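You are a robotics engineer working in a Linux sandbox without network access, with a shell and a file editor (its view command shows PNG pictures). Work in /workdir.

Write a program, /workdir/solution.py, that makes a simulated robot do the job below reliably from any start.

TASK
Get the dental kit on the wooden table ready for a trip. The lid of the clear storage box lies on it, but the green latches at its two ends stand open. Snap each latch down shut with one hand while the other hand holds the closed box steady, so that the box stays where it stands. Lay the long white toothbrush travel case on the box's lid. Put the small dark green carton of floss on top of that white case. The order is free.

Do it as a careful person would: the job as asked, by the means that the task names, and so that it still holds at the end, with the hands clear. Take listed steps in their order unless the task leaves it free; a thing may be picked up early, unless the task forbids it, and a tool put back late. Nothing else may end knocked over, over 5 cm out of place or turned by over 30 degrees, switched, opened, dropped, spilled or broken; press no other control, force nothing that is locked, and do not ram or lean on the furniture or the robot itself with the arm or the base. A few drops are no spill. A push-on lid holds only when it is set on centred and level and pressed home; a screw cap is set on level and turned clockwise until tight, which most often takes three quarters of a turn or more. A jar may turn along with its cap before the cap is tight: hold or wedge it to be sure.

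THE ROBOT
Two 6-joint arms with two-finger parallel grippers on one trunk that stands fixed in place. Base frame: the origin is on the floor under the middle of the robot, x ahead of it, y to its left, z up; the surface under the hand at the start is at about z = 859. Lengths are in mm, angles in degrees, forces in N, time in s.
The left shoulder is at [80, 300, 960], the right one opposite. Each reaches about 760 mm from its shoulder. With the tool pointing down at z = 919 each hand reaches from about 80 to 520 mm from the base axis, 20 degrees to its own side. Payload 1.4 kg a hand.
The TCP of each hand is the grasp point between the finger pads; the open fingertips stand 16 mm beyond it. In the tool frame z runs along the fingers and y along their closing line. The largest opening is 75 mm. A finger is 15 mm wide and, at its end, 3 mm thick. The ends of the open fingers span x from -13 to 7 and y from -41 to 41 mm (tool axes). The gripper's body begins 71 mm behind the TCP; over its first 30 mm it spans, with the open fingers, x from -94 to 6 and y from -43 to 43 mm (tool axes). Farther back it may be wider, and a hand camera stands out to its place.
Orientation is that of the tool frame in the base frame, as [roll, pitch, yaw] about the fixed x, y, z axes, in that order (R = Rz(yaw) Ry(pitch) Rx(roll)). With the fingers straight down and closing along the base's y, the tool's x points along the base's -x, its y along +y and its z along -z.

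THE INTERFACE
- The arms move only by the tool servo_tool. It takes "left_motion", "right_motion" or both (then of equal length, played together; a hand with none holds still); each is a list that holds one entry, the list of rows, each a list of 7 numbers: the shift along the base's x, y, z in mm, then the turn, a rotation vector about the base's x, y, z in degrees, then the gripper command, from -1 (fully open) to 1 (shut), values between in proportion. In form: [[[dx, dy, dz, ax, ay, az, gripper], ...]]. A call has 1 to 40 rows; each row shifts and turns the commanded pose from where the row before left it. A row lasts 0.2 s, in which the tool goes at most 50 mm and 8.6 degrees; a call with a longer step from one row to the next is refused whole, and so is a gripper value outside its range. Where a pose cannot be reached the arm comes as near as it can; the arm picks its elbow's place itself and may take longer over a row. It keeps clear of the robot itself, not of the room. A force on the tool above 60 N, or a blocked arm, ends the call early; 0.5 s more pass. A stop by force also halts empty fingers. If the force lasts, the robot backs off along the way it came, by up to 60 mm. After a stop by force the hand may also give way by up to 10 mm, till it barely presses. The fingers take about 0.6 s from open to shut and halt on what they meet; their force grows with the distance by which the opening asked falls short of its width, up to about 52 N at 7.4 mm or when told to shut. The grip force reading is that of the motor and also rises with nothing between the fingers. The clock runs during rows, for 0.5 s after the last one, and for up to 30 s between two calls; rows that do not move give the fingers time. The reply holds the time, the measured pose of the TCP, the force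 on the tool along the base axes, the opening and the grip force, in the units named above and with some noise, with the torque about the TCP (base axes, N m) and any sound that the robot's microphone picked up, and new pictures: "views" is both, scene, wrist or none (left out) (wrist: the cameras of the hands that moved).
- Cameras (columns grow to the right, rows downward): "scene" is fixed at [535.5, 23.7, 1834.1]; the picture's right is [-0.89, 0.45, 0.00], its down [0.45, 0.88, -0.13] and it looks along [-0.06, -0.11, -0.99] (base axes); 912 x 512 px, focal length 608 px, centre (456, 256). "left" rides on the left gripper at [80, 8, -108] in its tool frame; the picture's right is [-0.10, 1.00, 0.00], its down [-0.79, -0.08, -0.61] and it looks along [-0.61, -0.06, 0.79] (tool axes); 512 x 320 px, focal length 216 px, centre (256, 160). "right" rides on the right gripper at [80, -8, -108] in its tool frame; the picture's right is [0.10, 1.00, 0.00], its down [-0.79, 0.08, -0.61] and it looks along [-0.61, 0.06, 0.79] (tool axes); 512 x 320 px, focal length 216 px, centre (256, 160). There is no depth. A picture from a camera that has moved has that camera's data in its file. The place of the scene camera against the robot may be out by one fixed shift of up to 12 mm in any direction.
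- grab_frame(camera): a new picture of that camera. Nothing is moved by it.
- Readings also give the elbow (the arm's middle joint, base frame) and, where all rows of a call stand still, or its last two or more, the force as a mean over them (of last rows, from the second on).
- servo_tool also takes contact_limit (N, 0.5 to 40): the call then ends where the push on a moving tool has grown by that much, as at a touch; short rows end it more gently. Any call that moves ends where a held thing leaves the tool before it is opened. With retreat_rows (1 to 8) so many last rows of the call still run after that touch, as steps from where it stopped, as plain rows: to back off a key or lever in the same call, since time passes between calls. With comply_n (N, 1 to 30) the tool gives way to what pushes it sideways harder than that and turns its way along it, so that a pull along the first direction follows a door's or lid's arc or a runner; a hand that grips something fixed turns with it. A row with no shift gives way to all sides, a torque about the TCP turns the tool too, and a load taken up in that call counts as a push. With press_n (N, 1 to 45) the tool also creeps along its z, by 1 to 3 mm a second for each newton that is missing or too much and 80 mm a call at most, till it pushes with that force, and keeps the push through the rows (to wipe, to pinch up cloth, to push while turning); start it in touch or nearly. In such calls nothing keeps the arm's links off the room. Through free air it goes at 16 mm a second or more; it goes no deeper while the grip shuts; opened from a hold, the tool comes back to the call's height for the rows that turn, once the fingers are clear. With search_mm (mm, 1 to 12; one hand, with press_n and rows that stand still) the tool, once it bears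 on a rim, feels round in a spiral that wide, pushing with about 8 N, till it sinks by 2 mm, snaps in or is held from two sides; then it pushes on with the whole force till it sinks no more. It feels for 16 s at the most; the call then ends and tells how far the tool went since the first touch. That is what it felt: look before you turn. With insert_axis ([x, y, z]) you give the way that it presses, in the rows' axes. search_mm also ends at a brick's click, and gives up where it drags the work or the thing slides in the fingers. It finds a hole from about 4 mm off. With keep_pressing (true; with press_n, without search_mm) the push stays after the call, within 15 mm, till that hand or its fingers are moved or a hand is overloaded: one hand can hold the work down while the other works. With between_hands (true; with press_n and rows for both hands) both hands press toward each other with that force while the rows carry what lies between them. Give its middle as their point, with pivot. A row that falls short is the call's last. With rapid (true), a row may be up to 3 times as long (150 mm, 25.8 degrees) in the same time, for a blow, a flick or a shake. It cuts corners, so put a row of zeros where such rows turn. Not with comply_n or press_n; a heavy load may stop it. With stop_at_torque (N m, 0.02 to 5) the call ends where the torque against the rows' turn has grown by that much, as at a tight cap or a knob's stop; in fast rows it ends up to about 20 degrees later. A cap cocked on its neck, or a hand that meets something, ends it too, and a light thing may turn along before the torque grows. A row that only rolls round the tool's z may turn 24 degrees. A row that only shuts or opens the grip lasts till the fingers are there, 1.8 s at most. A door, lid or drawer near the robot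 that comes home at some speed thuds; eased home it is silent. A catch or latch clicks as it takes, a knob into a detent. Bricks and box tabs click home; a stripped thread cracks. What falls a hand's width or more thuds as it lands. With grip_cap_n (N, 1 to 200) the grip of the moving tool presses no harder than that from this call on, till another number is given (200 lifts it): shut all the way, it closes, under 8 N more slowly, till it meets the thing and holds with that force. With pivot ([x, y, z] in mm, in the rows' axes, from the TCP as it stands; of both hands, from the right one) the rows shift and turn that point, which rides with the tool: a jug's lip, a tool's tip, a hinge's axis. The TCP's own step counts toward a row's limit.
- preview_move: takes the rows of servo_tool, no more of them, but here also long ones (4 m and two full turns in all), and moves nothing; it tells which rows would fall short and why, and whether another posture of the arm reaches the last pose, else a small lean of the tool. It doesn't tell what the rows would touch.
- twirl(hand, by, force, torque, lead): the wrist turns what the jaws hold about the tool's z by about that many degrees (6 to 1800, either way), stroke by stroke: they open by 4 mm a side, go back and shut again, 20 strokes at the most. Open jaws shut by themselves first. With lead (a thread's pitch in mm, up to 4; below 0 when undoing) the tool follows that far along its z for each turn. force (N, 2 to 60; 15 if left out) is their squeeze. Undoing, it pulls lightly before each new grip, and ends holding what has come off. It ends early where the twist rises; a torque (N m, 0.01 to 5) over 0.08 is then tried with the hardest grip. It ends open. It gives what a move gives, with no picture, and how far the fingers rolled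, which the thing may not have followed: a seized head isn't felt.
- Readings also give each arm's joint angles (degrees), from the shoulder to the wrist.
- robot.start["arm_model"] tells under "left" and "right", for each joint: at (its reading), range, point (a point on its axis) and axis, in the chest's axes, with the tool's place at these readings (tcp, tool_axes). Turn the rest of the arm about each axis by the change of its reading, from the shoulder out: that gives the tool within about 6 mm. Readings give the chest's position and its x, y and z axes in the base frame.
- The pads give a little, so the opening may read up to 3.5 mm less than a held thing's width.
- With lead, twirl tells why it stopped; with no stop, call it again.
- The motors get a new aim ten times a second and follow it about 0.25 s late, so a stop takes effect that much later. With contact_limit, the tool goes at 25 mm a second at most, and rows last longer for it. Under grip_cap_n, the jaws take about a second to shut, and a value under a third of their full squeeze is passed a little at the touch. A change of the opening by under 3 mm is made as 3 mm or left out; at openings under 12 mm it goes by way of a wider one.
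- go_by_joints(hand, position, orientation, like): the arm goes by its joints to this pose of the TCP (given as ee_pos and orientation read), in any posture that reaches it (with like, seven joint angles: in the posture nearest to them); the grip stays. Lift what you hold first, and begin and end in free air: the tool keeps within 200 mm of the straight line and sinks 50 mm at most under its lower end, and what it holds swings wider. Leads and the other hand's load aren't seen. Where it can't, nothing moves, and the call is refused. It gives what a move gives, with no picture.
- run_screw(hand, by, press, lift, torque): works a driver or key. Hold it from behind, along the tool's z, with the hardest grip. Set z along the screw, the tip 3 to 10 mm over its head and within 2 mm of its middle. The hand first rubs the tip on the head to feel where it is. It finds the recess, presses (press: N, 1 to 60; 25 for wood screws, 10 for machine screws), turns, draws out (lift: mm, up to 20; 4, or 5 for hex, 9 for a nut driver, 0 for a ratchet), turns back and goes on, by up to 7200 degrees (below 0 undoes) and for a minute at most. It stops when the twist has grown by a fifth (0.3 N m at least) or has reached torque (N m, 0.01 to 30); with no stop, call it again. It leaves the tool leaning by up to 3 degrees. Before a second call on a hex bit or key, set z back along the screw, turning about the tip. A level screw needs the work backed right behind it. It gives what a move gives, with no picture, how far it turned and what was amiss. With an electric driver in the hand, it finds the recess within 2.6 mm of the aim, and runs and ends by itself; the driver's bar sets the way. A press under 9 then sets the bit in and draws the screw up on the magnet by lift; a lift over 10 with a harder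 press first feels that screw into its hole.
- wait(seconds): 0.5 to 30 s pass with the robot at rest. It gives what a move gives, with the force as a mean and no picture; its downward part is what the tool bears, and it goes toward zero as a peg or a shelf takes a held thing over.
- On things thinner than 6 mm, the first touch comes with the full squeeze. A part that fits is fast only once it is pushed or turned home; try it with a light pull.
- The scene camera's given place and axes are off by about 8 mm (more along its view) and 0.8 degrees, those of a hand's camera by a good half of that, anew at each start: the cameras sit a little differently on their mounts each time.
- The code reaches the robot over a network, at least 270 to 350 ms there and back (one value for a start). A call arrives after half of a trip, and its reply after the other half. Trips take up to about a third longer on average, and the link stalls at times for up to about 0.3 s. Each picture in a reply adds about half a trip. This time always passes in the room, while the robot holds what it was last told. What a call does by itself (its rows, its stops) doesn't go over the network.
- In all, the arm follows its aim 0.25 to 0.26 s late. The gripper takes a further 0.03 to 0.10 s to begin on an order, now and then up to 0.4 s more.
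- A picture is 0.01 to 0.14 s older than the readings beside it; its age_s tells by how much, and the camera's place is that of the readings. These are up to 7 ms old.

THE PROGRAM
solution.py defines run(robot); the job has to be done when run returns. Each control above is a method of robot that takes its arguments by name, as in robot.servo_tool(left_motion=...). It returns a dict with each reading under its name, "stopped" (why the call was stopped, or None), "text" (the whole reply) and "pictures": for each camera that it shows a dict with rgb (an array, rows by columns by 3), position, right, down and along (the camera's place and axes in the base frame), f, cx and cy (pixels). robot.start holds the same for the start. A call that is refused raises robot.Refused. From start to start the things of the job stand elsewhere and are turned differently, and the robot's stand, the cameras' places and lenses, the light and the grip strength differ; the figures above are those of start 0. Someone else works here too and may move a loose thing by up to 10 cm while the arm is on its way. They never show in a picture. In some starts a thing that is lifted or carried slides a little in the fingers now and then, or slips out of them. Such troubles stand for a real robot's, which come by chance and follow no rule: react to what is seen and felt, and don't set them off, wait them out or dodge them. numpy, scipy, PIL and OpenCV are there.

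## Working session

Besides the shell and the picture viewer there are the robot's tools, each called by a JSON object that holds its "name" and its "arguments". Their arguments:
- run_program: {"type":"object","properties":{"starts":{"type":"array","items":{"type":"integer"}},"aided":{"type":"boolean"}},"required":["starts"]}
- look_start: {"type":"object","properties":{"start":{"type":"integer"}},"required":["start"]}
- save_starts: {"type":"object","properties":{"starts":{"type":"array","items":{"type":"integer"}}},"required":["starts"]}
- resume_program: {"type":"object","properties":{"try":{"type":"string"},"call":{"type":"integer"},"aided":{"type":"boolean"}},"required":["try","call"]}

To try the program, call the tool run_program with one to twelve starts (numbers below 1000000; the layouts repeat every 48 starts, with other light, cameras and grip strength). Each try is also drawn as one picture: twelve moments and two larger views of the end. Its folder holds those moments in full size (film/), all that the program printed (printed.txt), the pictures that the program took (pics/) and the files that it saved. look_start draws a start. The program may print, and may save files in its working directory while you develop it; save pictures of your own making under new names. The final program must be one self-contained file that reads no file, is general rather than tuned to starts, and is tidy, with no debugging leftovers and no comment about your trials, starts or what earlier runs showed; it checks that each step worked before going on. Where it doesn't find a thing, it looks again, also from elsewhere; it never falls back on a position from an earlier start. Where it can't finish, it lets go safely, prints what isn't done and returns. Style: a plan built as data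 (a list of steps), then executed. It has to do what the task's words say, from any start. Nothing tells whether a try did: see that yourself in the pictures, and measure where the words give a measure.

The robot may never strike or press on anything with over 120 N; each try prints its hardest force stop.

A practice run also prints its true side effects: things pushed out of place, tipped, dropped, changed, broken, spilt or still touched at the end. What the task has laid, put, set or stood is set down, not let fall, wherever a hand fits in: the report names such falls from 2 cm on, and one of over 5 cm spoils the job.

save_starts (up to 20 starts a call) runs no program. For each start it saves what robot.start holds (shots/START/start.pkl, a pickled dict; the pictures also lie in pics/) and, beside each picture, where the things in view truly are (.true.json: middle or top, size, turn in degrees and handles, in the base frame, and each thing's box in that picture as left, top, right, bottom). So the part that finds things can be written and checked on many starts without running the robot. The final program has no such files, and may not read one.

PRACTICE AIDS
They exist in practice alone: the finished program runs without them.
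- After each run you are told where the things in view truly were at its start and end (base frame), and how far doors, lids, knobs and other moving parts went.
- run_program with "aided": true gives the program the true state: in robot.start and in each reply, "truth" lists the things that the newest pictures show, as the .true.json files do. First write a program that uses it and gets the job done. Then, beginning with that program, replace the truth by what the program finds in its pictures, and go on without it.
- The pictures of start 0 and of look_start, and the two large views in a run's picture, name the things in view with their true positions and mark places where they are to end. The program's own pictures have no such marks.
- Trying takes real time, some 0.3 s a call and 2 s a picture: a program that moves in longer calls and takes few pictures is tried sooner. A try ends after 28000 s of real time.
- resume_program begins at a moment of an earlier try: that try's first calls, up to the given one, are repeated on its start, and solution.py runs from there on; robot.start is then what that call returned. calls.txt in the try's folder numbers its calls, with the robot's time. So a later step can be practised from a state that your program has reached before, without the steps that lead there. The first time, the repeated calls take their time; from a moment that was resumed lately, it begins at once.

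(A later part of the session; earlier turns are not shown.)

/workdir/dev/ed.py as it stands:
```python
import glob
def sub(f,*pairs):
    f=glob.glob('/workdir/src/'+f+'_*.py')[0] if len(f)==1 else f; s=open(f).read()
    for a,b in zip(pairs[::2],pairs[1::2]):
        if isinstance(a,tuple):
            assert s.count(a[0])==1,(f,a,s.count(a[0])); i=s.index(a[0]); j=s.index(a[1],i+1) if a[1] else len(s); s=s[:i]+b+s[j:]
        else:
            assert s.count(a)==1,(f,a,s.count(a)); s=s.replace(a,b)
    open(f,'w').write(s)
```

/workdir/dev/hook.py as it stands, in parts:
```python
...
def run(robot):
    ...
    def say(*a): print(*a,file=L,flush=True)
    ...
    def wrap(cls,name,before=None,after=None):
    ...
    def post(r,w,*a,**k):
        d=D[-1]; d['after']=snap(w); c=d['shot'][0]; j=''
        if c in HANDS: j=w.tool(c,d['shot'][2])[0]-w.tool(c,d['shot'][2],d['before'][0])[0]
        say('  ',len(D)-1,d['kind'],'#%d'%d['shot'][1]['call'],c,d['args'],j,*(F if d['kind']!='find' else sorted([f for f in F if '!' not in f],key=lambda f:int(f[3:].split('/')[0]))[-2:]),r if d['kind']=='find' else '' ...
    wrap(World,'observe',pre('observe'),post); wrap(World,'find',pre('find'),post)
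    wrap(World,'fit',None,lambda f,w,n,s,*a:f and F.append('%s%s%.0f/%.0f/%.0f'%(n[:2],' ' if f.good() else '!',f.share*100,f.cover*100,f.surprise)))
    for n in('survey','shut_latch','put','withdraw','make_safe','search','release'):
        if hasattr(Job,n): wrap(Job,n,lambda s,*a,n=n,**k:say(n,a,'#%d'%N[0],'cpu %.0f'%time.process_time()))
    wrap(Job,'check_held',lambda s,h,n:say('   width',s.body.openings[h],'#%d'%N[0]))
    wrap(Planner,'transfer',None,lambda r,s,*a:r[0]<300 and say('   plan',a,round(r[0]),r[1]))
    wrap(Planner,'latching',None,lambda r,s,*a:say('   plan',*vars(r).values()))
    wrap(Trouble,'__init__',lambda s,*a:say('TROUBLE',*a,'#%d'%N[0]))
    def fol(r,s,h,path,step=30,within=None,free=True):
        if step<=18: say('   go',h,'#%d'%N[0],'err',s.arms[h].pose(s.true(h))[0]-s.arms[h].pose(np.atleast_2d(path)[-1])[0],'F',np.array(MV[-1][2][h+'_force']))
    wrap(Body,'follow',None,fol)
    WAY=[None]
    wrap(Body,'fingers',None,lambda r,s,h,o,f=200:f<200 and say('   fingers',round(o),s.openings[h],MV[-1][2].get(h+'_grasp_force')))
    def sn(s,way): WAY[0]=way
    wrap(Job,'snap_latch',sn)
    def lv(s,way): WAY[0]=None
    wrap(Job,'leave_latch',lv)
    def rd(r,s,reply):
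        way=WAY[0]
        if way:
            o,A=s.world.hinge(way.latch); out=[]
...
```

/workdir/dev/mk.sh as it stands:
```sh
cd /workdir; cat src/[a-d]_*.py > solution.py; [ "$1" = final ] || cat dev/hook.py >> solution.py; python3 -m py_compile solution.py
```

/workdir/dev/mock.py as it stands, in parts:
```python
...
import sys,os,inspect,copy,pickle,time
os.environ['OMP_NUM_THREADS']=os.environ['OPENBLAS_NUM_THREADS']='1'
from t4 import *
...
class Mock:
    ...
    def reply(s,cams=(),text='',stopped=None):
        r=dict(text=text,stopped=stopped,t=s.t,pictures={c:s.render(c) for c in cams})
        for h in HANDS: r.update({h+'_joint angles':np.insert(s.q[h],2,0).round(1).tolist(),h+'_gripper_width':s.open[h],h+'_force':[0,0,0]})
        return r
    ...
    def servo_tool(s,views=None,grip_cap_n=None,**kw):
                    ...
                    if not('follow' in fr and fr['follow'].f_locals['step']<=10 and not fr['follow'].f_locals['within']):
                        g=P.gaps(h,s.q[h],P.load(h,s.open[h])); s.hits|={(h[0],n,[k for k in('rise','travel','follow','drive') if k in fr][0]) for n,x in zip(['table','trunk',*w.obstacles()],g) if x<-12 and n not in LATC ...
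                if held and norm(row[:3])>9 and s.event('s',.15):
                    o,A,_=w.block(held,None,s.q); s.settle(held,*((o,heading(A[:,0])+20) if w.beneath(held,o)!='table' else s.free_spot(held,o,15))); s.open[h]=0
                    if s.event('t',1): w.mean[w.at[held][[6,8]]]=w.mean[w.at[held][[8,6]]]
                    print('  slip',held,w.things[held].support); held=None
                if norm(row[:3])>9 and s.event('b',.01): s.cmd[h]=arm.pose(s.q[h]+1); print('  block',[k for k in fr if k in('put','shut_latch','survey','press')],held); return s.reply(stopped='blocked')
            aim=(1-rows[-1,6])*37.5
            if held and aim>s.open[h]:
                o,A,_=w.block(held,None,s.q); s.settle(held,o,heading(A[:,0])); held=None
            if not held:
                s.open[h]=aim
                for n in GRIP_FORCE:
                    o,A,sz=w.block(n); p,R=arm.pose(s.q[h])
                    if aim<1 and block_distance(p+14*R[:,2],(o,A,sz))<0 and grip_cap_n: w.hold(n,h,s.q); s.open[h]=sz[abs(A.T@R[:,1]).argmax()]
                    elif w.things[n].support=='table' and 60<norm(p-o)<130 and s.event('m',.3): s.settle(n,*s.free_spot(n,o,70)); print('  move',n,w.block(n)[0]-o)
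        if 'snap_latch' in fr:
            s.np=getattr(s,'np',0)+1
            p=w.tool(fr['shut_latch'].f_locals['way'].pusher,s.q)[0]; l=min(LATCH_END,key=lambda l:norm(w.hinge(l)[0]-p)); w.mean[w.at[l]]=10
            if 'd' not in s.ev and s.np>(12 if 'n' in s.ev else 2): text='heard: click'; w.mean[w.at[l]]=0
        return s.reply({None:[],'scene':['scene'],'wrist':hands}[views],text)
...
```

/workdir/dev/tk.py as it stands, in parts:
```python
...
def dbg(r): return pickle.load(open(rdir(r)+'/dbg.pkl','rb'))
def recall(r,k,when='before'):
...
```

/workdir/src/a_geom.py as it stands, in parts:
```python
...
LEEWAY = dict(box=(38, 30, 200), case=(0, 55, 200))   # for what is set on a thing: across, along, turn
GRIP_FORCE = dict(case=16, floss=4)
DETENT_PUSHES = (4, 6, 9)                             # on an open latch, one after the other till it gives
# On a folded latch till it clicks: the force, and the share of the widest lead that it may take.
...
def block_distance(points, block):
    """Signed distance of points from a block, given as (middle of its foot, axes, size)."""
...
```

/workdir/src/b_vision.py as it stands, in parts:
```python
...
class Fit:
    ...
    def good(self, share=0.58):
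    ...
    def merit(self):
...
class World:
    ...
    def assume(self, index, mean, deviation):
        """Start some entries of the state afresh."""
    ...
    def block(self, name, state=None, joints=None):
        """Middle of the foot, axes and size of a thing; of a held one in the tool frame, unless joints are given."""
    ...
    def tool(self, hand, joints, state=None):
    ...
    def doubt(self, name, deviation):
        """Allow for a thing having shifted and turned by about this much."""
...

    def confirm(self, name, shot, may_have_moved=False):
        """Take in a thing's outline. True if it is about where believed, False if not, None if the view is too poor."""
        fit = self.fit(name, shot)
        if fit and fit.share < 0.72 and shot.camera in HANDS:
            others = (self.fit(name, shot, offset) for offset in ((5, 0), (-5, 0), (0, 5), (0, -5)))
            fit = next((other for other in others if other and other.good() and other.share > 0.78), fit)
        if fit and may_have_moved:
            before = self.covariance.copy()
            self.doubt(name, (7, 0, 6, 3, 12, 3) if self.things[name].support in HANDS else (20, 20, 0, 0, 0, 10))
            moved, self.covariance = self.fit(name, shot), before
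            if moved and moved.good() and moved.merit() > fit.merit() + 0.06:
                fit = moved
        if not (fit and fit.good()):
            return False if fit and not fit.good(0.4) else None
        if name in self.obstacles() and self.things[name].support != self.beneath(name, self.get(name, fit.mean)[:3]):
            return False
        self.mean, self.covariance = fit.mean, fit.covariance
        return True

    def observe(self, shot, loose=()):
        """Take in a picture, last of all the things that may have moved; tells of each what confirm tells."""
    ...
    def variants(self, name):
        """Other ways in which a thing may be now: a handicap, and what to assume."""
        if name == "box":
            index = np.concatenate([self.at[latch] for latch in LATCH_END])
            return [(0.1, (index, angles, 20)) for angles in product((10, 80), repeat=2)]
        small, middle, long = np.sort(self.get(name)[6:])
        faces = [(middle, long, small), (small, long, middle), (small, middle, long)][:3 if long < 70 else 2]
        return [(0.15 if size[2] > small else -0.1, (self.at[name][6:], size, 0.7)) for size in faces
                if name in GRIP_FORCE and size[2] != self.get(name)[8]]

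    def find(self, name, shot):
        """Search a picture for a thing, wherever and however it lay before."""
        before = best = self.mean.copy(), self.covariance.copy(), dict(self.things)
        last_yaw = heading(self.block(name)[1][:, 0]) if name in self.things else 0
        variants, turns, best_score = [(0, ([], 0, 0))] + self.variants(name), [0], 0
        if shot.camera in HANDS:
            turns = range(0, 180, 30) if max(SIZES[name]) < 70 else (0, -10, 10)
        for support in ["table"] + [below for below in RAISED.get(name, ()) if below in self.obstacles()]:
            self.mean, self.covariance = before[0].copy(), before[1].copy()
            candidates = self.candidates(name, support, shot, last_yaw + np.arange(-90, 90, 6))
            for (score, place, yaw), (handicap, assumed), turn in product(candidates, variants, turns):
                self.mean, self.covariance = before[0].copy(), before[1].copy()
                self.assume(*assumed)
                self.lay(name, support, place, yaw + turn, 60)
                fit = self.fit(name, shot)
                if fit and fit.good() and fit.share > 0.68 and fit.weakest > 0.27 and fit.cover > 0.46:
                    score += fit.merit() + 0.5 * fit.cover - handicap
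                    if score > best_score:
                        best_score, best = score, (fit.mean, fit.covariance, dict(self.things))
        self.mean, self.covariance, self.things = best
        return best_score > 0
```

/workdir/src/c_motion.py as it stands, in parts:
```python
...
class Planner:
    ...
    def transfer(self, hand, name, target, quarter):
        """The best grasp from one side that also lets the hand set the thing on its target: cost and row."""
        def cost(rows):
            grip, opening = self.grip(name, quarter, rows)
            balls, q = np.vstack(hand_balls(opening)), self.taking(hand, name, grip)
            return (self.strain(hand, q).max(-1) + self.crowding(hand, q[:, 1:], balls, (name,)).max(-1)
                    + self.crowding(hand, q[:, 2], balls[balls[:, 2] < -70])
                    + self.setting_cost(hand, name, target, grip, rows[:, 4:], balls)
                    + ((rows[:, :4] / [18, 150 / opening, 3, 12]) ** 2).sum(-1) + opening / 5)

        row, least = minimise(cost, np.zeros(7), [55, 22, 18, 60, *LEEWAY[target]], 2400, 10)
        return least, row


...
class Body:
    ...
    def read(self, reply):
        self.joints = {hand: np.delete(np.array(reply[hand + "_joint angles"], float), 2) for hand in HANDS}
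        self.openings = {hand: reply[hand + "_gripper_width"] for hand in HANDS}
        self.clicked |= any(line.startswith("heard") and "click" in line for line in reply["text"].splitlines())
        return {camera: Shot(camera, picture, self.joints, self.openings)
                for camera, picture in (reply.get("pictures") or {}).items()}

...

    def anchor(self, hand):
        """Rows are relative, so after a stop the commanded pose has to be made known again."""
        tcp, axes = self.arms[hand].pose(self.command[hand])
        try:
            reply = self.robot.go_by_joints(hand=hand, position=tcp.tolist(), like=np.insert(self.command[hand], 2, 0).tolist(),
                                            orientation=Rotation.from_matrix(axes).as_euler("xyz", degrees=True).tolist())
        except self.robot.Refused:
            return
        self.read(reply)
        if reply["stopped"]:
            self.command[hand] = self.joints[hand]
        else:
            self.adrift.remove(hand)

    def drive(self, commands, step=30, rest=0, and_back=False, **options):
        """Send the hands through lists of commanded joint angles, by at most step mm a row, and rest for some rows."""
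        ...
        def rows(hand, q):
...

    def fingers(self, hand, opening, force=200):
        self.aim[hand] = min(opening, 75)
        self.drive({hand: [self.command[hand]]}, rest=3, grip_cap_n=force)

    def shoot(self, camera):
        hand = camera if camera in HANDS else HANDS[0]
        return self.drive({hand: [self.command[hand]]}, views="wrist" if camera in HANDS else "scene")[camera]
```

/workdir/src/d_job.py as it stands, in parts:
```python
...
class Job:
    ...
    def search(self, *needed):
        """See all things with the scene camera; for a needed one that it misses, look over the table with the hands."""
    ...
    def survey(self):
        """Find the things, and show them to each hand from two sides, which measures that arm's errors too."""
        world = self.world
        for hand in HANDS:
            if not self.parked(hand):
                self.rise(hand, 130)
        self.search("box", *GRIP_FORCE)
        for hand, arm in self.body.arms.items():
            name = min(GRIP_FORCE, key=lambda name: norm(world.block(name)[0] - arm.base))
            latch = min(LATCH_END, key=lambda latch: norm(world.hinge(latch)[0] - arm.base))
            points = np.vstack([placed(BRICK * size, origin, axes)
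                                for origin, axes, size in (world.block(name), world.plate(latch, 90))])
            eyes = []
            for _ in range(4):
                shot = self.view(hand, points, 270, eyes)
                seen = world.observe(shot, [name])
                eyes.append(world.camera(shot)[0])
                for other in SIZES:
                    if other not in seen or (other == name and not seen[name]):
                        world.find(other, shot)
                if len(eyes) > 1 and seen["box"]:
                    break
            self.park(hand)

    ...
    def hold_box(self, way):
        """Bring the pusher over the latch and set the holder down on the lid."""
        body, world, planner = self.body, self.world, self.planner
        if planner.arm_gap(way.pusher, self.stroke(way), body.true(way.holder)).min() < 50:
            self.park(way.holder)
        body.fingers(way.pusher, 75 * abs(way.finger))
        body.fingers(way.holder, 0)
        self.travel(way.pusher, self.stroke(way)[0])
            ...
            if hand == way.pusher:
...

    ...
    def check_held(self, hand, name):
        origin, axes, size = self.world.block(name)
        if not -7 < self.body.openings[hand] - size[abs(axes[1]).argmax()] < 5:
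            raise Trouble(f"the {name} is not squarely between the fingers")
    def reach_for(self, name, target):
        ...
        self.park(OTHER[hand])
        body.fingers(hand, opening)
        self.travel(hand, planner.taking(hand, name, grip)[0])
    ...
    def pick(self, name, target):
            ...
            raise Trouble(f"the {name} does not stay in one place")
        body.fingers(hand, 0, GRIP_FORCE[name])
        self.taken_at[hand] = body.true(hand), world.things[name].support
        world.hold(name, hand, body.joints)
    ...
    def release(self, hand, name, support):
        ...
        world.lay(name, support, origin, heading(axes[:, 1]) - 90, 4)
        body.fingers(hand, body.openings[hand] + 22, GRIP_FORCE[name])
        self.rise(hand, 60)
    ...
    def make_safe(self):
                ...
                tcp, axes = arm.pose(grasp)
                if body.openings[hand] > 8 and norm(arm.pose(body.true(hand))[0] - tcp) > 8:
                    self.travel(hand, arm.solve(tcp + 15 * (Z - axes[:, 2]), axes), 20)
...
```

```bash
cd /workdir/dev && cp -r ../src /workdir/dev/src_before_pinch && cat > e1.py <<'E'
from ed import sub
sub('b',
('''        if fit and may_have_moved:
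            before = self.covariance.copy()''','''        if not (fit and fit.good()):'''),
'''        if fit and may_have_moved:
            fit = max([(fit.merit() + 0.06, fit), *self.loose_fits(name, shot)], key=lambda entry: entry[0])[1]
''',
'''    def confirm(self, name, shot, may_have_moved=False):''',
'''    def loose_fits(self, name, shot):
        """Good fits, each after its merit, for a thing that has shifted a little or, seen from near, lies on another face."""
        before, held, fits = (self.mean, self.covariance), self.things[name].support in HANDS, []
        shows_face = name != "box" and shot.camera in HANDS and not held
        for handicap, assumed in self.variants(name)[:None if shows_face else 1]:
            self.mean, self.covariance = before[0].copy(), before[1].copy()
            self.assume(*assumed)
            self.doubt(name, (7, 0, 6, 3, 12, 3) if held else (20, 20, 0, 0, 0, 10))
            fit = self.fit(name, shot)
            if fit and fit.good():
                fits.append((fit.merit() - handicap, fit))
        self.mean, self.covariance = before
        return fits

    def confirm(self, name, shot, may_have_moved=False):''',
('''        """Other ways in which a thing may be now''','''    def find(self'''),
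'''        """Ways in which a thing may be now, the believed one first: a handicap, and what to assume."""
        variants = [(0, ([], 0, 0))]
        if name == "box":
            index = np.concatenate([self.at[latch] for latch in LATCH_END])
            variants += [(0.1, (index, angles, 20)) for angles in product((10, 80), repeat=2)]
        if name in CARRIED:
            small, middle, long = np.sort(self.get(name)[6:])
            faces = [(middle, long, small), (small, long, middle), (small, middle, long)][:3 if long < 70 else 2]
            variants += [(0.15 if size[2] > small else -0.1, (self.at[name][6:], size, 0.7))
                         for size in faces if size[2] != self.get(name)[8]]
        return variants

''',
'''[(0, ([], 0, 0))] + self.variants(name), [0], 0''','''self.variants(name), [0], 0''')
sub('a','''GRIP_FORCE = dict(case=16, floss=4)
''','''CARRIED, FRAIL = ("case", "floss"), ("floss",)
GRIP_FORCE, PINCH_FORCE = 16, 4.5                     # on a firm thing and on a frail one
''')
sub('c','''        self.clicked |= any(''','''        self.squeezes = {hand: reply[hand + "_grasp_force"] for hand in HANDS}
        self.clicked |= any(''',
('''    def fingers(self, hand, opening, force=200):''','''    def shoot('''),
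'''    def fingers(self, hand, opening, **options):
        self.aim[hand] = min(opening, 75)
        self.drive({hand: [self.command[hand]]}, rest=3, **options)

    def pinch(self, hand, width):
        """Close the fingers on a frail thing of about this width, ever farther till they just hold it.
        They are exact only in moves of several whole millimetres, so each time they come from a wider opening."""
        for opening in width + np.arange(2, -7, -1.5):
            self.fingers(hand, opening + 6)
            self.fingers(hand, self.openings[hand] - round(self.openings[hand] - opening) + 0.13)
            if self.squeezes[hand] > PINCH_FORCE:
                return

''',
'''((rows[:, :4] / [18, 150 / opening, 3, 12]) ** 2).sum(-1) + opening / 5)''','''((rows[:, :4] / [18, 150 / opening * give, 3 * give, 12]) ** 2).sum(-1) + opening / 2.5)''',
'''        """The best grasp from one side that also lets the hand set the thing on its target: cost and row."""
''','''        """The best grasp from one side that also lets the hand set the thing on its target: cost and row."""
        give = 0.7 if name in FRAIL else 1

''')
sub('d','''self.search("box", *GRIP_FORCE)
        for hand''','''self.search("box", *CARRIED)
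        for hand''','min(GRIP_FORCE, key','min(CARRIED, key','self.search("box", *GRIP_FORCE)','self.search("box", *CARRIED)',
'''body.fingers(way.pusher, 75 * abs(way.finger))
        body.fingers(way.holder, 0)''','''body.fingers(way.pusher, 75 * abs(way.finger), grip_cap_n=NO_CAP)
        body.fingers(way.holder, 0, grip_cap_n=NO_CAP)''',
'body.fingers(hand, opening)','body.fingers(hand, opening, grip_cap_n=NO_CAP)',
'''        body.fingers(hand, 0, GRIP_FORCE[name])
''','''        if name in FRAIL:
            _, axes, size = world.block(name)
            body.pinch(hand, size[abs(world.tool(hand, body.joints)[1][:, 1] @ axes).argmax()])
        else:
            body.fingers(hand, 0, grip_cap_n=GRIP_FORCE)
''',
'body.fingers(hand, body.openings[hand] + 22, GRIP_FORCE[name])','body.fingers(hand, body.openings[hand] + 22)',
'''        if not -7 < self.body.openings[hand] - size[abs(axes[1]).argmax()] < 5:''',
'''        if not (self.body.holds(hand) and -7 < self.body.openings[hand] - size[abs(axes[1]).argmax()] < 5):''',
'if body.openings[hand] > 8 and','if body.holds(hand) and')
sub('c','''    def anchor(self, hand):''','''    def holds(self, hand):
        return self.openings[hand] > 8 and self.squeezes[hand] > 1.2

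    def anchor(self, hand):''')
sub('a','GRIP_FORCE, PINCH_FORCE = 16, 4.5                     # on a firm thing and on a frail one','GRIP_FORCE, PINCH_FORCE, NO_CAP = 16, 4.5, 200        # on a firm thing, on a frail one, and otherwise')
sub('hook.py',"""    wrap(Body,'fingers',None,lambda r,s,h,o,f=200:f<200 and say('   fingers',round(o),s.openings[h],MV[-1][2].get(h+'_grasp_force')))""",
"""    wrap(Body,'fingers',None,lambda r,s,h,o,grip_cap_n=0:grip_cap_n<200 and say('   fingers',round(o,1),s.openings[h],s.squeezes[h]))""",
"say('   width',s.body.openings[h],","say('   width',s.body.openings[h],s.body.squeezes[h],")
sub('mock.py',"h+'_force':[0,0,0]})","h+'_force':[0,0,0],h+'_grasp_force':8*any(t.support==h for t in s.w.things.values())})",
"if held and aim>s.open[h]:","if held and aim>s.open[h]+1:",
"for n in GRIP_FORCE:","for n in CARRIED:",
"if aim<1 and block_distance(p+14*R[:,2],(o,A,sz))<0 and grip_cap_n:","if aim<sz[abs(A.T@R[:,1]).argmax()]-.7 and block_distance(p+14*R[:,2],(o,A,sz))<0 and 'fingers' in fr:")
E
python3 e1.py && sh mk.sh && grep -n "GRIP_FORCE" *.py | head; ls -t ../runs | head -3; ls -t *.py *.txt 2>/dev/null | head -12; cat rep.py
```

```text
e1.py:39:sub('a','''GRIP_FORCE = dict(case=16, floss=4)
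e1.py:41:GRIP_FORCE, PINCH_FORCE = 16, 4.5                     # on a firm thing and on a frail one
e1.py:66:sub('d','''self.search("box", *GRIP_FORCE)
e1.py:68:        for hand''','min(GRIP_FORCE, key','min(CARRIED, key','self.search("box", *GRIP_FORCE)','self.search("box", *CARRIED)',
e1.py:73:'''        body.fingers(hand, 0, GRIP_FORCE[name])
e1.py:78:            body.fingers(hand, 0, grip_cap_n=GRIP_FORCE)
e1.py:80:'body.fingers(hand, body.openings[hand] + 22, GRIP_FORCE[name])','body.fingers(hand, body.openings[hand] + 22)',
e1.py:88:sub('a','GRIP_FORCE, PINCH_FORCE = 16, 4.5                     # on a firm thing and on a frail one','GRIP_FORCE, PINCH_FORCE, NO_CAP = 16, 4.5, 200        # on a firm thing, on a frail one, and otherwise')
e1.py:94:"for n in GRIP_FORCE:","for n in CARRIED:",
replay.py:11:            for name,F in GRIP_FORCE.items():
054_start120
053_start120
052_start120
mock.py
hook.py
e1.py
t72.py
t71.py
t70.py
t65.py
t64.py
t63.py
t62.py
t61.py
e1.txt
from tk import *
import re
for r in sys.argv[1:]:
    d=rdir(r); L=open(d+'/log.txt').read().split('\n'); o=[]
    for l in L:
        if 'ended early' in l: continue
        if l.startswith(('TROUBLE','END','   #')) or 'Error' in l:
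            l=re.sub(r"None |approached as far as the arm can: row \d+ |TROUBLE |[\[\]'\"]|heard: |; the commanded pose.*",'',l.strip()); o.append(l[:130])
    print('==',d[14:],*o[:12],sep=' | ')
```

```bash
cd /workdir/dev && cat > t73.py <<'E'
import os; os.environ['OMP_NUM_THREADS']=os.environ['OPENBLAS_NUM_THREADS']='1'
from tk import *
import collections
C=collections.Counter(); M={'floss':[],'case':[]}
for f in sorted(glob.glob('../runs/03[5-9]*/dbg.pkl')+glob.glob('../runs/040*/dbg.pkl')):
    run=f.split('/')[2].replace('_start',':')
    D,MV,S=dbg(run)
    for k,d in enumerate(D):
        if d['kind']=='observe' and d['shot'][0]!='scene' and d['args'] and list(d['args'][0])[0] in CARRIED:
            n=list(d['args'][0])[0]
            w,sh,rgb,d=recall(run,k)
            if w.things[n].support in HANDS: continue
            lf=w.loose_fits
            def g(name,shot):
                r=lf(name,shot); fl=[m for m,f in r if w.get(name,f.mean)[8]==w.get(name,f.mean)[6:].min()]; ot=[m for m,f in r if w.get(name,f.mean)[8]!=w.get(name,f.mean)[6:].min()]
                if ot: M[name].append((round(max(ot)-max(fl+[0]),2),run,k))
                return r
            w.loose_fits=g
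            s0=w.get(n)[6:].copy(); w.observe(sh,[n]); s=w.get(n)[6:]; C[n,s0[2]==s0.min(),s[2]==s.min()]+=1
            if s[2]!=s.min(): print(run,k,n,s0,s,flush=True)
print(C)
for n in M: print(n,sorted(M[n])[-8:])
E
timeout 570 python3 t73.py
```

```text
Counter({('case', np.True_, np.True_): 144, ('floss', np.True_, np.True_): 129, ('floss', np.False_, np.True_): 24})
floss [(np.float64(-0.17), '039:109', 8), (np.float64(-0.17), '039:111', 8), (np.float64(-0.17), '040:122', 9), (np.float64(-0.14), '039:102', 9), (np.float64(-0.14), '039:110', 9), (np.float64(-0.09), '040:123', 8), (np.float64(-0.08), '039:114', 8), (np.float64(0.08), '039:113', 8)]
case [(np.float64(-0.28), '040:117', 10), (np.float64(-0.26), '040:122', 10), (np.float64(-0.25), '040:115', 10), (np.float64(-0.24), '039:114', 20), (np.float64(-0.24), '040:81', 11), (np.float64(-0.24), '040:83', 11), (np.float64(-0.22), '039:108', 14), (np.float64(-0.2), '040:80', 11)]
```

{"name": "run_program", "arguments": {"starts": [80,120,115,102,105,57], "aided": true}}

```text
start 80: the program ran to its end; ended at 263 s after 110 calls; force stops 0; side effects: none; picture: runs/055_start80/film.png
truly, at the start (base frame, mm): clear storage box middle [553.0, 77.0, 900.0], turned 164.0 degrees; clear box front latch middle [597.0, 212.0, 947.0], turned to 90.0 degrees (shut 0.0, open 90.0); clear box back latch middle [518.0, -60.0, 947.0], turned to 90.0 degrees (shut 0.0, open 90.0); toothbrush travel case middle [573.0, -218.0, 881.0], turned -132.0 degrees; clear box lid middle [553.0, 77.0, 941.0], turned 164.0 degrees; mint floss pack middle [508.0, 306.0, 875.0], turned -16.0 degrees; whitening strips box middle [558.0, 148.0, 884.0], turned 164.0 degrees; guest towel middle [608.0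, -476.0, 866.0], its own corners [[362.0, -302.0, 866.0], [337.0, -592.0, 868.0], [836.0, -641.0, 866.0], [862.0, -350.0, 867.0]], 100% lying open; floss picks box middle [542.0, 39.0, 884.0], turned 164.0 degrees; throat lozenges pack middle [700.0, 258.0, 887.0], turned 176.0 degrees; toothbrush middle [579.0, 57.0, 908.0], turned 164.0 degrees; battery tester button middle [760.0, -199.0, 885.0], slid to -0.0 (shut 0.0, open 2.0); cotton scarf middle [679.0, 571.0, 865.0], its own corners [[443.0, 842.0, 866.0], [415.0, 346.0, 867.0], [913.0, 305.0, 866.0], [941.0, 801.0, 866.0]], 100% lying open; battery tester middle [778.0, -188.0, 876.0], turned -102.0 degrees; rechargeable battery middle [774.0, 121.0, 876.0], turned -98.0 degrees; rechargeable battery middle [772.0, 90.0, 876.0], turned -94.0 degrees
truly, at the end (base frame, mm): clear storage box middle [553.0, 76.0, 900.0], turned 164.0 degrees; clear box front latch middle [595.0, 203.0, 928.0], turned to -0.0 degrees (shut 0.0, open 90.0); clear box back latch middle [520.0, -53.0, 928.0], turned to -0.0 degrees (shut 0.0, open 90.0); toothbrush travel case middle [555.0, 67.0, 962.0], turned -28.0 degrees; clear box lid middle [553.0, 76.0, 941.0], turned 164.0 degrees; mint floss pack middle [559.0, 70.0, 988.0], turned 20.0 degrees; guest towel middle [608.0, -476.0, 866.0], its own corners [[362.0, -302.0, 866.0], [337.0, -592.0, 868.0], [836.0, -641.0, 866.0], [862.0, -350.0, 867.0]], 100% lying open; whitening strips box middle [558.0, 148.0, 884.0], turned 164.0 degrees
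truly, parts that move: clear box front latch turns from 0 (shut) to 90 (open) degrees: 90 at the start, -0 to 90 on the way, -0 at the end; clear box back latch turns from 0 (shut) to 90 (open) degrees: 90 at the start, -0 to 90 on the way, -0 at the end; battery tester button slides from 0 (shut) to 2 (open) mm: -0 at the start, -0 to -0 on the way, -0 at the end

start 120: the program ran to its end; ended at 280 s after 110 calls; force stops 0; side effects: none; picture: runs/055_start120/film.png
truly, at the start (base frame, mm): clear storage box middle [515.0, -81.0, 890.0], turned 178.0 degrees; clear box front latch middle [526.0, 60.0, 937.0], turned to 90.0 degrees (shut 0.0, open 90.0); clear box back latch middle [515.0, -223.0, 937.0], turned to 90.0 degrees (shut 0.0, open 90.0); toothbrush travel case middle [579.0, -279.0, 872.0], turned 106.0 degrees; clear box lid middle [515.0, -81.0, 931.0], turned 178.0 degrees; mint floss pack middle [473.0, 134.0, 865.0], turned -150.0 degrees; throat lozenges pack middle [538.0, 152.0, 875.0], turned -174.0 degrees; floss picks box middle [514.0, -121.0, 874.0], turned 178.0 degrees; toothbrush middle [545.0, -94.0, 898.0], turned 178.0 degrees; cotton scarf middle [612.0, 471.0, 856.0], its own corners [[334.0, 699.0, 856.0], [389.0, 206.0, 858.0], [887.0, 248.0, 856.0], [832.0, 741.0, 856.0]], 100% lying open; whitening strips box middle [503.0, -10.0, 874.0], turned 178.0 degrees; guest towel middle [715.0, -573.0, 856.0], its own corners [[444.0, -442.0, 856.0], [466.0, -732.0, 859.0], [967.0, -697.0, 856.0], [945.0, -406.0, 857.0]], 100% lying open; battery tester button middle [819.0, -274.0, 875.0], slid to -0.0 (shut 0.0, open 2.0); battery tester middle [835.0, -260.0, 866.0], turned -92.0 degrees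; rechargeable battery middle [795.0, -111.0, 866.0], turned -80.0 degrees
truly, at the end (base frame, mm): clear storage box middle [516.0, -80.0, 890.0], turned 178.0 degrees; clear box front latch middle [527.0, 53.0, 919.0], turned to -0.0 degrees (shut 0.0, open 90.0); clear box back latch middle [515.0, -213.0, 919.0], turned to -0.0 degrees (shut 0.0, open 90.0); toothbrush travel case middle [515.0, -68.0, 953.0], turned 172.0 degrees; clear box lid middle [516.0, -80.0, 931.0], turned 178.0 degrees; mint floss pack middle [515.0, -55.0, 979.0], turned 137.0 degrees; cotton scarf middle [612.0, 471.0, 856.0], its own corners [[334.0, 699.0, 856.0], [389.0, 206.0, 858.0], [887.0, 248.0, 856.0], [832.0, 741.0, 856.0]], 100% lying open; throat lozenges pack middle [538.0, 152.0, 875.0], turned -174.0 degrees; floss picks box middle [515.0, -120.0, 874.0], turned 178.0 degrees; toothbrush middle [546.0, -93.0, 898.0], turned 178.0 degrees
truly, parts that move: clear box front latch turns from 0 (shut) to 90 (open) degrees: 90 at the start, -0 to 90 on the way, -0 at the end; clear box back latch turns from 0 (shut) to 90 (open) degrees: 90 at the start, -0 to 90 on the way, -0 at the end; battery tester button slides from 0 (shut) to 2 (open) mm: -0 at the start, -0 to -0 on the way, -0 at the end

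start 115: the program ran to its end; ended at 293 s after 115 calls; force stops 0; side effects: none; picture: runs/055_start115/film.png
truly, at the start (base frame, mm): clear storage box middle [574.0, 49.0, 896.0], turned -174.0 degrees; clear box front latch middle [564.0, 190.0, 943.0], turned to 90.0 degrees (shut 0.0, open 90.0); clear box back latch middle [594.0, -92.0, 943.0], turned to 90.0 degrees (shut 0.0, open 90.0); toothbrush travel case middle [640.0, -201.0, 877.0], turned -78.0 degrees; clear box lid middle [574.0, 49.0, 937.0], turned -174.0 degrees; mint floss pack middle [486.0, 248.0, 871.0], turned 122.0 degrees; whitening strips box middle [552.0, 117.0, 880.0], turned -174.0 degrees; throat lozenges pack middle [704.0, 252.0, 883.0], turned 178.0 degrees; guest towel middle [649.0, -486.0, 861.0], its own corners [[396.0, -322.0, 862.0], [382.0, -613.0, 864.0], [884.0, -640.0, 862.0], [897.0, -349.0, 862.0]], 100% lying open; toothbrush middle [605.0, 40.0, 903.0], turned -174.0 degrees; floss picks box middle [578.0, 9.0, 880.0], turned -174.0 degrees; cotton scarf middle [676.0, 563.0, 861.0], its own corners [[428.0, 824.0, 862.0], [422.0, 327.0, 863.0], [921.0, 307.0, 862.0], [927.0, 804.0, 862.0]], 100% lying open; battery tester button middle [789.0, -202.0, 881.0], slid to -0.0 (shut 0.0, open 2.0); battery tester middle [806.0, -190.0, 872.0], turned -100.0 degrees; rechargeable battery middle [789.0, 118.0, 872.0], turned -96.0 degrees; rechargeable battery middle [788.0, 87.0, 872.0], turned -92.0 degrees
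truly, at the end (base frame, mm): clear storage box middle [573.0, 49.0, 896.0], turned -174.0 degrees; clear box front latch middle [564.0, 182.0, 924.0], turned to -0.0 degrees (shut 0.0, open 90.0); clear box back latch middle [592.0, -83.0, 924.0], turned to -0.0 degrees (shut 0.0, open 90.0); toothbrush travel case middle [565.0, 51.0, 958.0], turned -22.0 degrees; clear box lid middle [573.0, 49.0, 937.0], turned -174.0 degrees; mint floss pack middle [561.0, 51.0, 985.0], turned 113.0 degrees; guest towel middle [649.0, -486.0, 861.0], its own corners [[396.0, -322.0, 862.0], [382.0, -613.0, 864.0], [884.0, -640.0, 862.0], [897.0, -349.0, 862.0]], 100% lying open; whitening strips box middle [551.0, 117.0, 880.0], turned -174.0 degrees
truly, parts that move: clear box front latch turns from 0 (shut) to 90 (open) degrees: 90 at the start, -0 to 90 on the way, -0 at the end; clear box back latch turns from 0 (shut) to 90 (open) degrees: 90 at the start, -0 to 90 on the way, -0 at the end; battery tester button slides from 0 (shut) to 2 (open) mm: -0 at the start, -0 to -0 on the way, -0 at the end

start 102: the program ran to its end; ended at 545 s after 231 calls; force stops 0; side effects: kit box was pushed out of place; kit brush was pushed out of place; picture: runs/055_start102/film.png
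truly, at the start (base frame, mm): clear storage box middle [572.0, -86.0, 886.0], turned 139.0 degrees; clear box front latch middle [669.0, 17.0, 933.0], turned to 90.0 degrees (shut 0.0, open 90.0); clear box back latch middle [483.0, -197.0, 933.0], turned to 90.0 degrees (shut 0.0, open 90.0); toothbrush travel case middle [619.0, -279.0, 867.0], turned -86.0 degrees; clear box lid middle [572.0, -86.0, 927.0], turned 139.0 degrees; mint floss pack middle [497.0, 195.0, 860.0], turned 161.0 degrees; floss picks box middle [546.0, -117.0, 870.0], turned 139.0 degrees; toothbrush middle [587.0, -115.0, 893.0], turned 139.0 degrees; throat lozenges pack middle [640.0, 149.0, 871.0], turned -177.0 degrees; cotton scarf middle [665.0, 504.0, 851.0], its own corners [[398.0, 744.0, 852.0], [431.0, 248.0, 853.0], [930.0, 268.0, 852.0], [897.0, 764.0, 852.0]], 100% lying open; whitening strips box middle [607.0, -24.0, 870.0], turned 139.0 degrees; guest towel middle [723.0, -544.0, 851.0], its own corners [[458.0, -401.0, 852.0], [467.0, -692.0, 854.0], [969.0, -679.0, 852.0], [960.0, -388.0, 852.0]], 100% lying open; battery tester button middle [840.0, -250.0, 871.0], slid to -0.0 (shut 0.0, open 2.0)
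truly, at the end (base frame, mm): clear storage box middle [599.0, -31.0, 886.0], turned 177.0 degrees; clear box front latch middle [611.0, 101.0, 914.0], turned to -0.0 degrees (shut 0.0, open 90.0); clear box back latch middle [597.0, -167.0, 915.0], turned to 10.1 degrees (shut 0.0, open 90.0); toothbrush travel case middle [619.0, -279.0, 867.0], turned -86.0 degrees; clear box lid middle [599.0, -31.0, 927.0], turned 177.0 degrees; mint floss pack middle [497.0, 195.0, 860.0], turned 161.0 degrees
truly, parts that move: clear box front latch turns from 0 (shut) to 90 (open) degrees: 90 at the start, -0 to 90 on the way, -0 at the end; clear box back latch turns from 0 (shut) to 90 (open) degrees: 90 at the start, 8.8 to 90 on the way, 10.1 at the end; battery tester button slides from 0 (shut) to 2 (open) mm: -0 at the start, -0 to -0 on the way, -0 at the end
Not done: find the things (the box is nowhere to be seen)
Not done: snap the second latch shut (the box is nowhere to be seen)
Not done: lay the toothbrush case on the lid (the box is nowhere to be seen)
Not done: put the floss on the case (the case is not in its place)
Not done: take the hands clear and check the result (the box is nowhere to be seen)

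start 105: the program ran to its end; ended at 979 s after 358 calls; force stops 0; side effects: none; picture: runs/055_start105/film.png
truly, at the start (base frame, mm): clear storage box middle [516.0, 36.0, 892.0], turned -123.0 degrees; clear box front latch middle [400.0, 117.0, 939.0], turned to 90.0 degrees (shut 0.0, open 90.0); clear box back latch middle [638.0, -36.0, 939.0], turned to 90.0 degrees (shut 0.0, open 90.0); toothbrush travel case middle [494.0, -182.0, 873.0], turned 72.0 degrees; clear box lid middle [516.0, 36.0, 932.0], turned -123.0 degrees; mint floss pack middle [579.0, 294.0, 866.0], turned 3.0 degrees; throat lozenges pack middle [564.0, 248.0, 877.0], turned 179.0 degrees; whitening strips box middle [449.0, 61.0, 876.0], turned -123.0 degrees; guest towel middle [593.0, -449.0, 857.0], its own corners [[340.0, -286.0, 857.0], [327.0, -577.0, 860.0], [829.0, -603.0, 857.0], [842.0, -311.0, 858.0]], 100% lying open; toothbrush middle [542.0, 55.0, 899.0], turned -123.0 degrees; floss picks box middle [549.0, 14.0, 876.0], turned -123.0 degrees; rechargeable battery middle [732.0, 155.0, 867.0], turned -95.0 degrees; cotton scarf middle [617.0, 600.0, 857.0], its own corners [[369.0, 860.0, 857.0], [364.0, 363.0, 859.0], [863.0, 345.0, 857.0], [868.0, 842.0, 858.0]], 100% lying open; rechargeable battery middle [731.0, 124.0, 867.0], turned -91.0 degrees; rechargeable battery middle [730.0, 93.0, 867.0], turned -87.0 degrees; battery dish middle [730.0, 77.0, 866.0], turned -91.0 degrees
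truly, at the end (base frame, mm): clear storage box middle [511.0, 35.0, 892.0], turned -125.0 degrees; clear box front latch middle [405.0, 116.0, 920.0], turned to -0.0 degrees (shut 0.0, open 90.0); clear box back latch middle [623.0, -37.0, 920.0], turned to -0.0 degrees (shut 0.0, open 90.0); toothbrush travel case middle [516.0, 37.0, 955.0], turned 74.0 degrees; clear box lid middle [511.0, 35.0, 932.0], turned -125.0 degrees; mint floss pack middle [567.0, 243.0, 906.0], turned 4.0 degrees; guest towel middle [593.0, -449.0, 857.0], its own corners [[340.0, -286.0, 857.0], [327.0, -577.0, 860.0], [829.0, -603.0, 857.0], [842.0, -311.0, 858.0]], 100% lying open; throat lozenges pack middle [566.0, 249.0, 877.0], turned 179.0 degrees; whitening strips box middle [445.0, 63.0, 876.0], turned -125.0 degrees; cotton scarf middle [617.0, 600.0, 857.0], its own corners [[369.0, 860.0, 857.0], [364.0, 363.0, 859.0], [863.0, 345.0, 857.0], [868.0, 842.0, 858.0]], 100% lying open
truly, parts that move: clear box front latch turns from 0 (shut) to 90 (open) degrees: 90 at the start, 0 to 90 on the way, -0 at the end; clear box back latch turns from 0 (shut) to 90 (open) degrees: 90 at the start, -0 to 90 on the way, -0 at the end; battery tester button slides from 0 (shut) to 2 (open) mm: -0 at the start, -0 to -0 on the way, -0 at the end
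Not done: put the floss on the case (the floss does not stay in one place)
Not done: take the hands clear and check the result (the floss is not on the case)

start 57: the program ran to its end; ended at 311 s after 127 calls; force stops 0; side effects: none; picture: runs/055_start57/film.png
truly, at the start (base frame, mm): clear storage box middle [516.0, 36.0, 892.0], turned -123.0 degrees; clear box front latch middle [400.0, 117.0, 939.0], turned to 90.0 degrees (shut 0.0, open 90.0); clear box back latch middle [638.0, -36.0, 939.0], turned to 90.0 degrees (shut 0.0, open 90.0); toothbrush travel case middle [494.0, -182.0, 873.0], turned 72.0 degrees; clear box lid middle [516.0, 36.0, 932.0], turned -123.0 degrees; mint floss pack middle [579.0, 294.0, 866.0], turned 3.0 degrees; throat lozenges pack middle [564.0, 248.0, 877.0], turned 179.0 degrees; guest towel middle [593.0, -449.0, 857.0], its own corners [[340.0, -286.0, 857.0], [327.0, -577.0, 860.0], [829.0, -603.0, 857.0], [842.0, -311.0, 858.0]], 100% lying open; whitening strips box middle [449.0, 61.0, 876.0], turned -123.0 degrees; toothbrush middle [542.0, 55.0, 899.0], turned -123.0 degrees; floss picks box middle [549.0, 14.0, 876.0], turned -123.0 degrees; battery tester button middle [733.0, -165.0, 877.0], slid to -0.0 (shut 0.0, open 2.0); rechargeable battery middle [732.0, 155.0, 867.0], turned -95.0 degrees; cotton scarf middle [617.0, 600.0, 857.0], its own corners [[369.0, 860.0, 857.0], [364.0, 363.0, 859.0], [863.0, 345.0, 857.0], [868.0, 842.0, 858.0]], 100% lying open; rechargeable battery middle [731.0, 124.0, 867.0], turned -91.0 degrees; battery tester middle [750.0, -153.0, 868.0], turned -99.0 degrees
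truly, at the end (base frame, mm): clear storage box middle [513.0, 36.0, 892.0], turned -124.0 degrees; clear box front latch middle [406.0, 115.0, 920.0], turned to -0.0 degrees (shut 0.0, open 90.0); clear box back latch middle [625.0, -36.0, 920.0], turned to -0.0 degrees (shut 0.0, open 90.0); toothbrush travel case middle [515.0, 41.0, 955.0], turned 78.0 degrees; clear box lid middle [513.0, 36.0, 932.0], turned -124.0 degrees; mint floss pack middle [514.0, 41.0, 981.0], turned -6.0 degrees; throat lozenges pack middle [564.0, 248.0, 877.0], turned 179.0 degrees; guest towel middle [593.0, -449.0, 857.0], its own corners [[340.0, -286.0, 857.0], [327.0, -577.0, 860.0], [829.0, -603.0, 857.0], [842.0, -311.0, 858.0]], 100% lying open; whitening strips box middle [447.0, 63.0, 876.0], turned -124.0 degrees; cotton scarf middle [617.0, 600.0, 857.0], its own corners [[369.0, 860.0, 857.0], [364.0, 363.0, 859.0], [863.0, 345.0, 857.0], [868.0, 842.0, 858.0]], 100% lying open
truly, parts that move: clear box front latch turns from 0 (shut) to 90 (open) degrees: 90 at the start, 0 to 90 on the way, -0 at the end; clear box back latch turns from 0 (shut) to 90 (open) degrees: 90 at the start, -0 to 90 on the way, -0 at the end; battery tester button slides from 0 (shut) to 2 (open) mm: -0 at the start, -0 to -0 on the way, -0 at the end
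```

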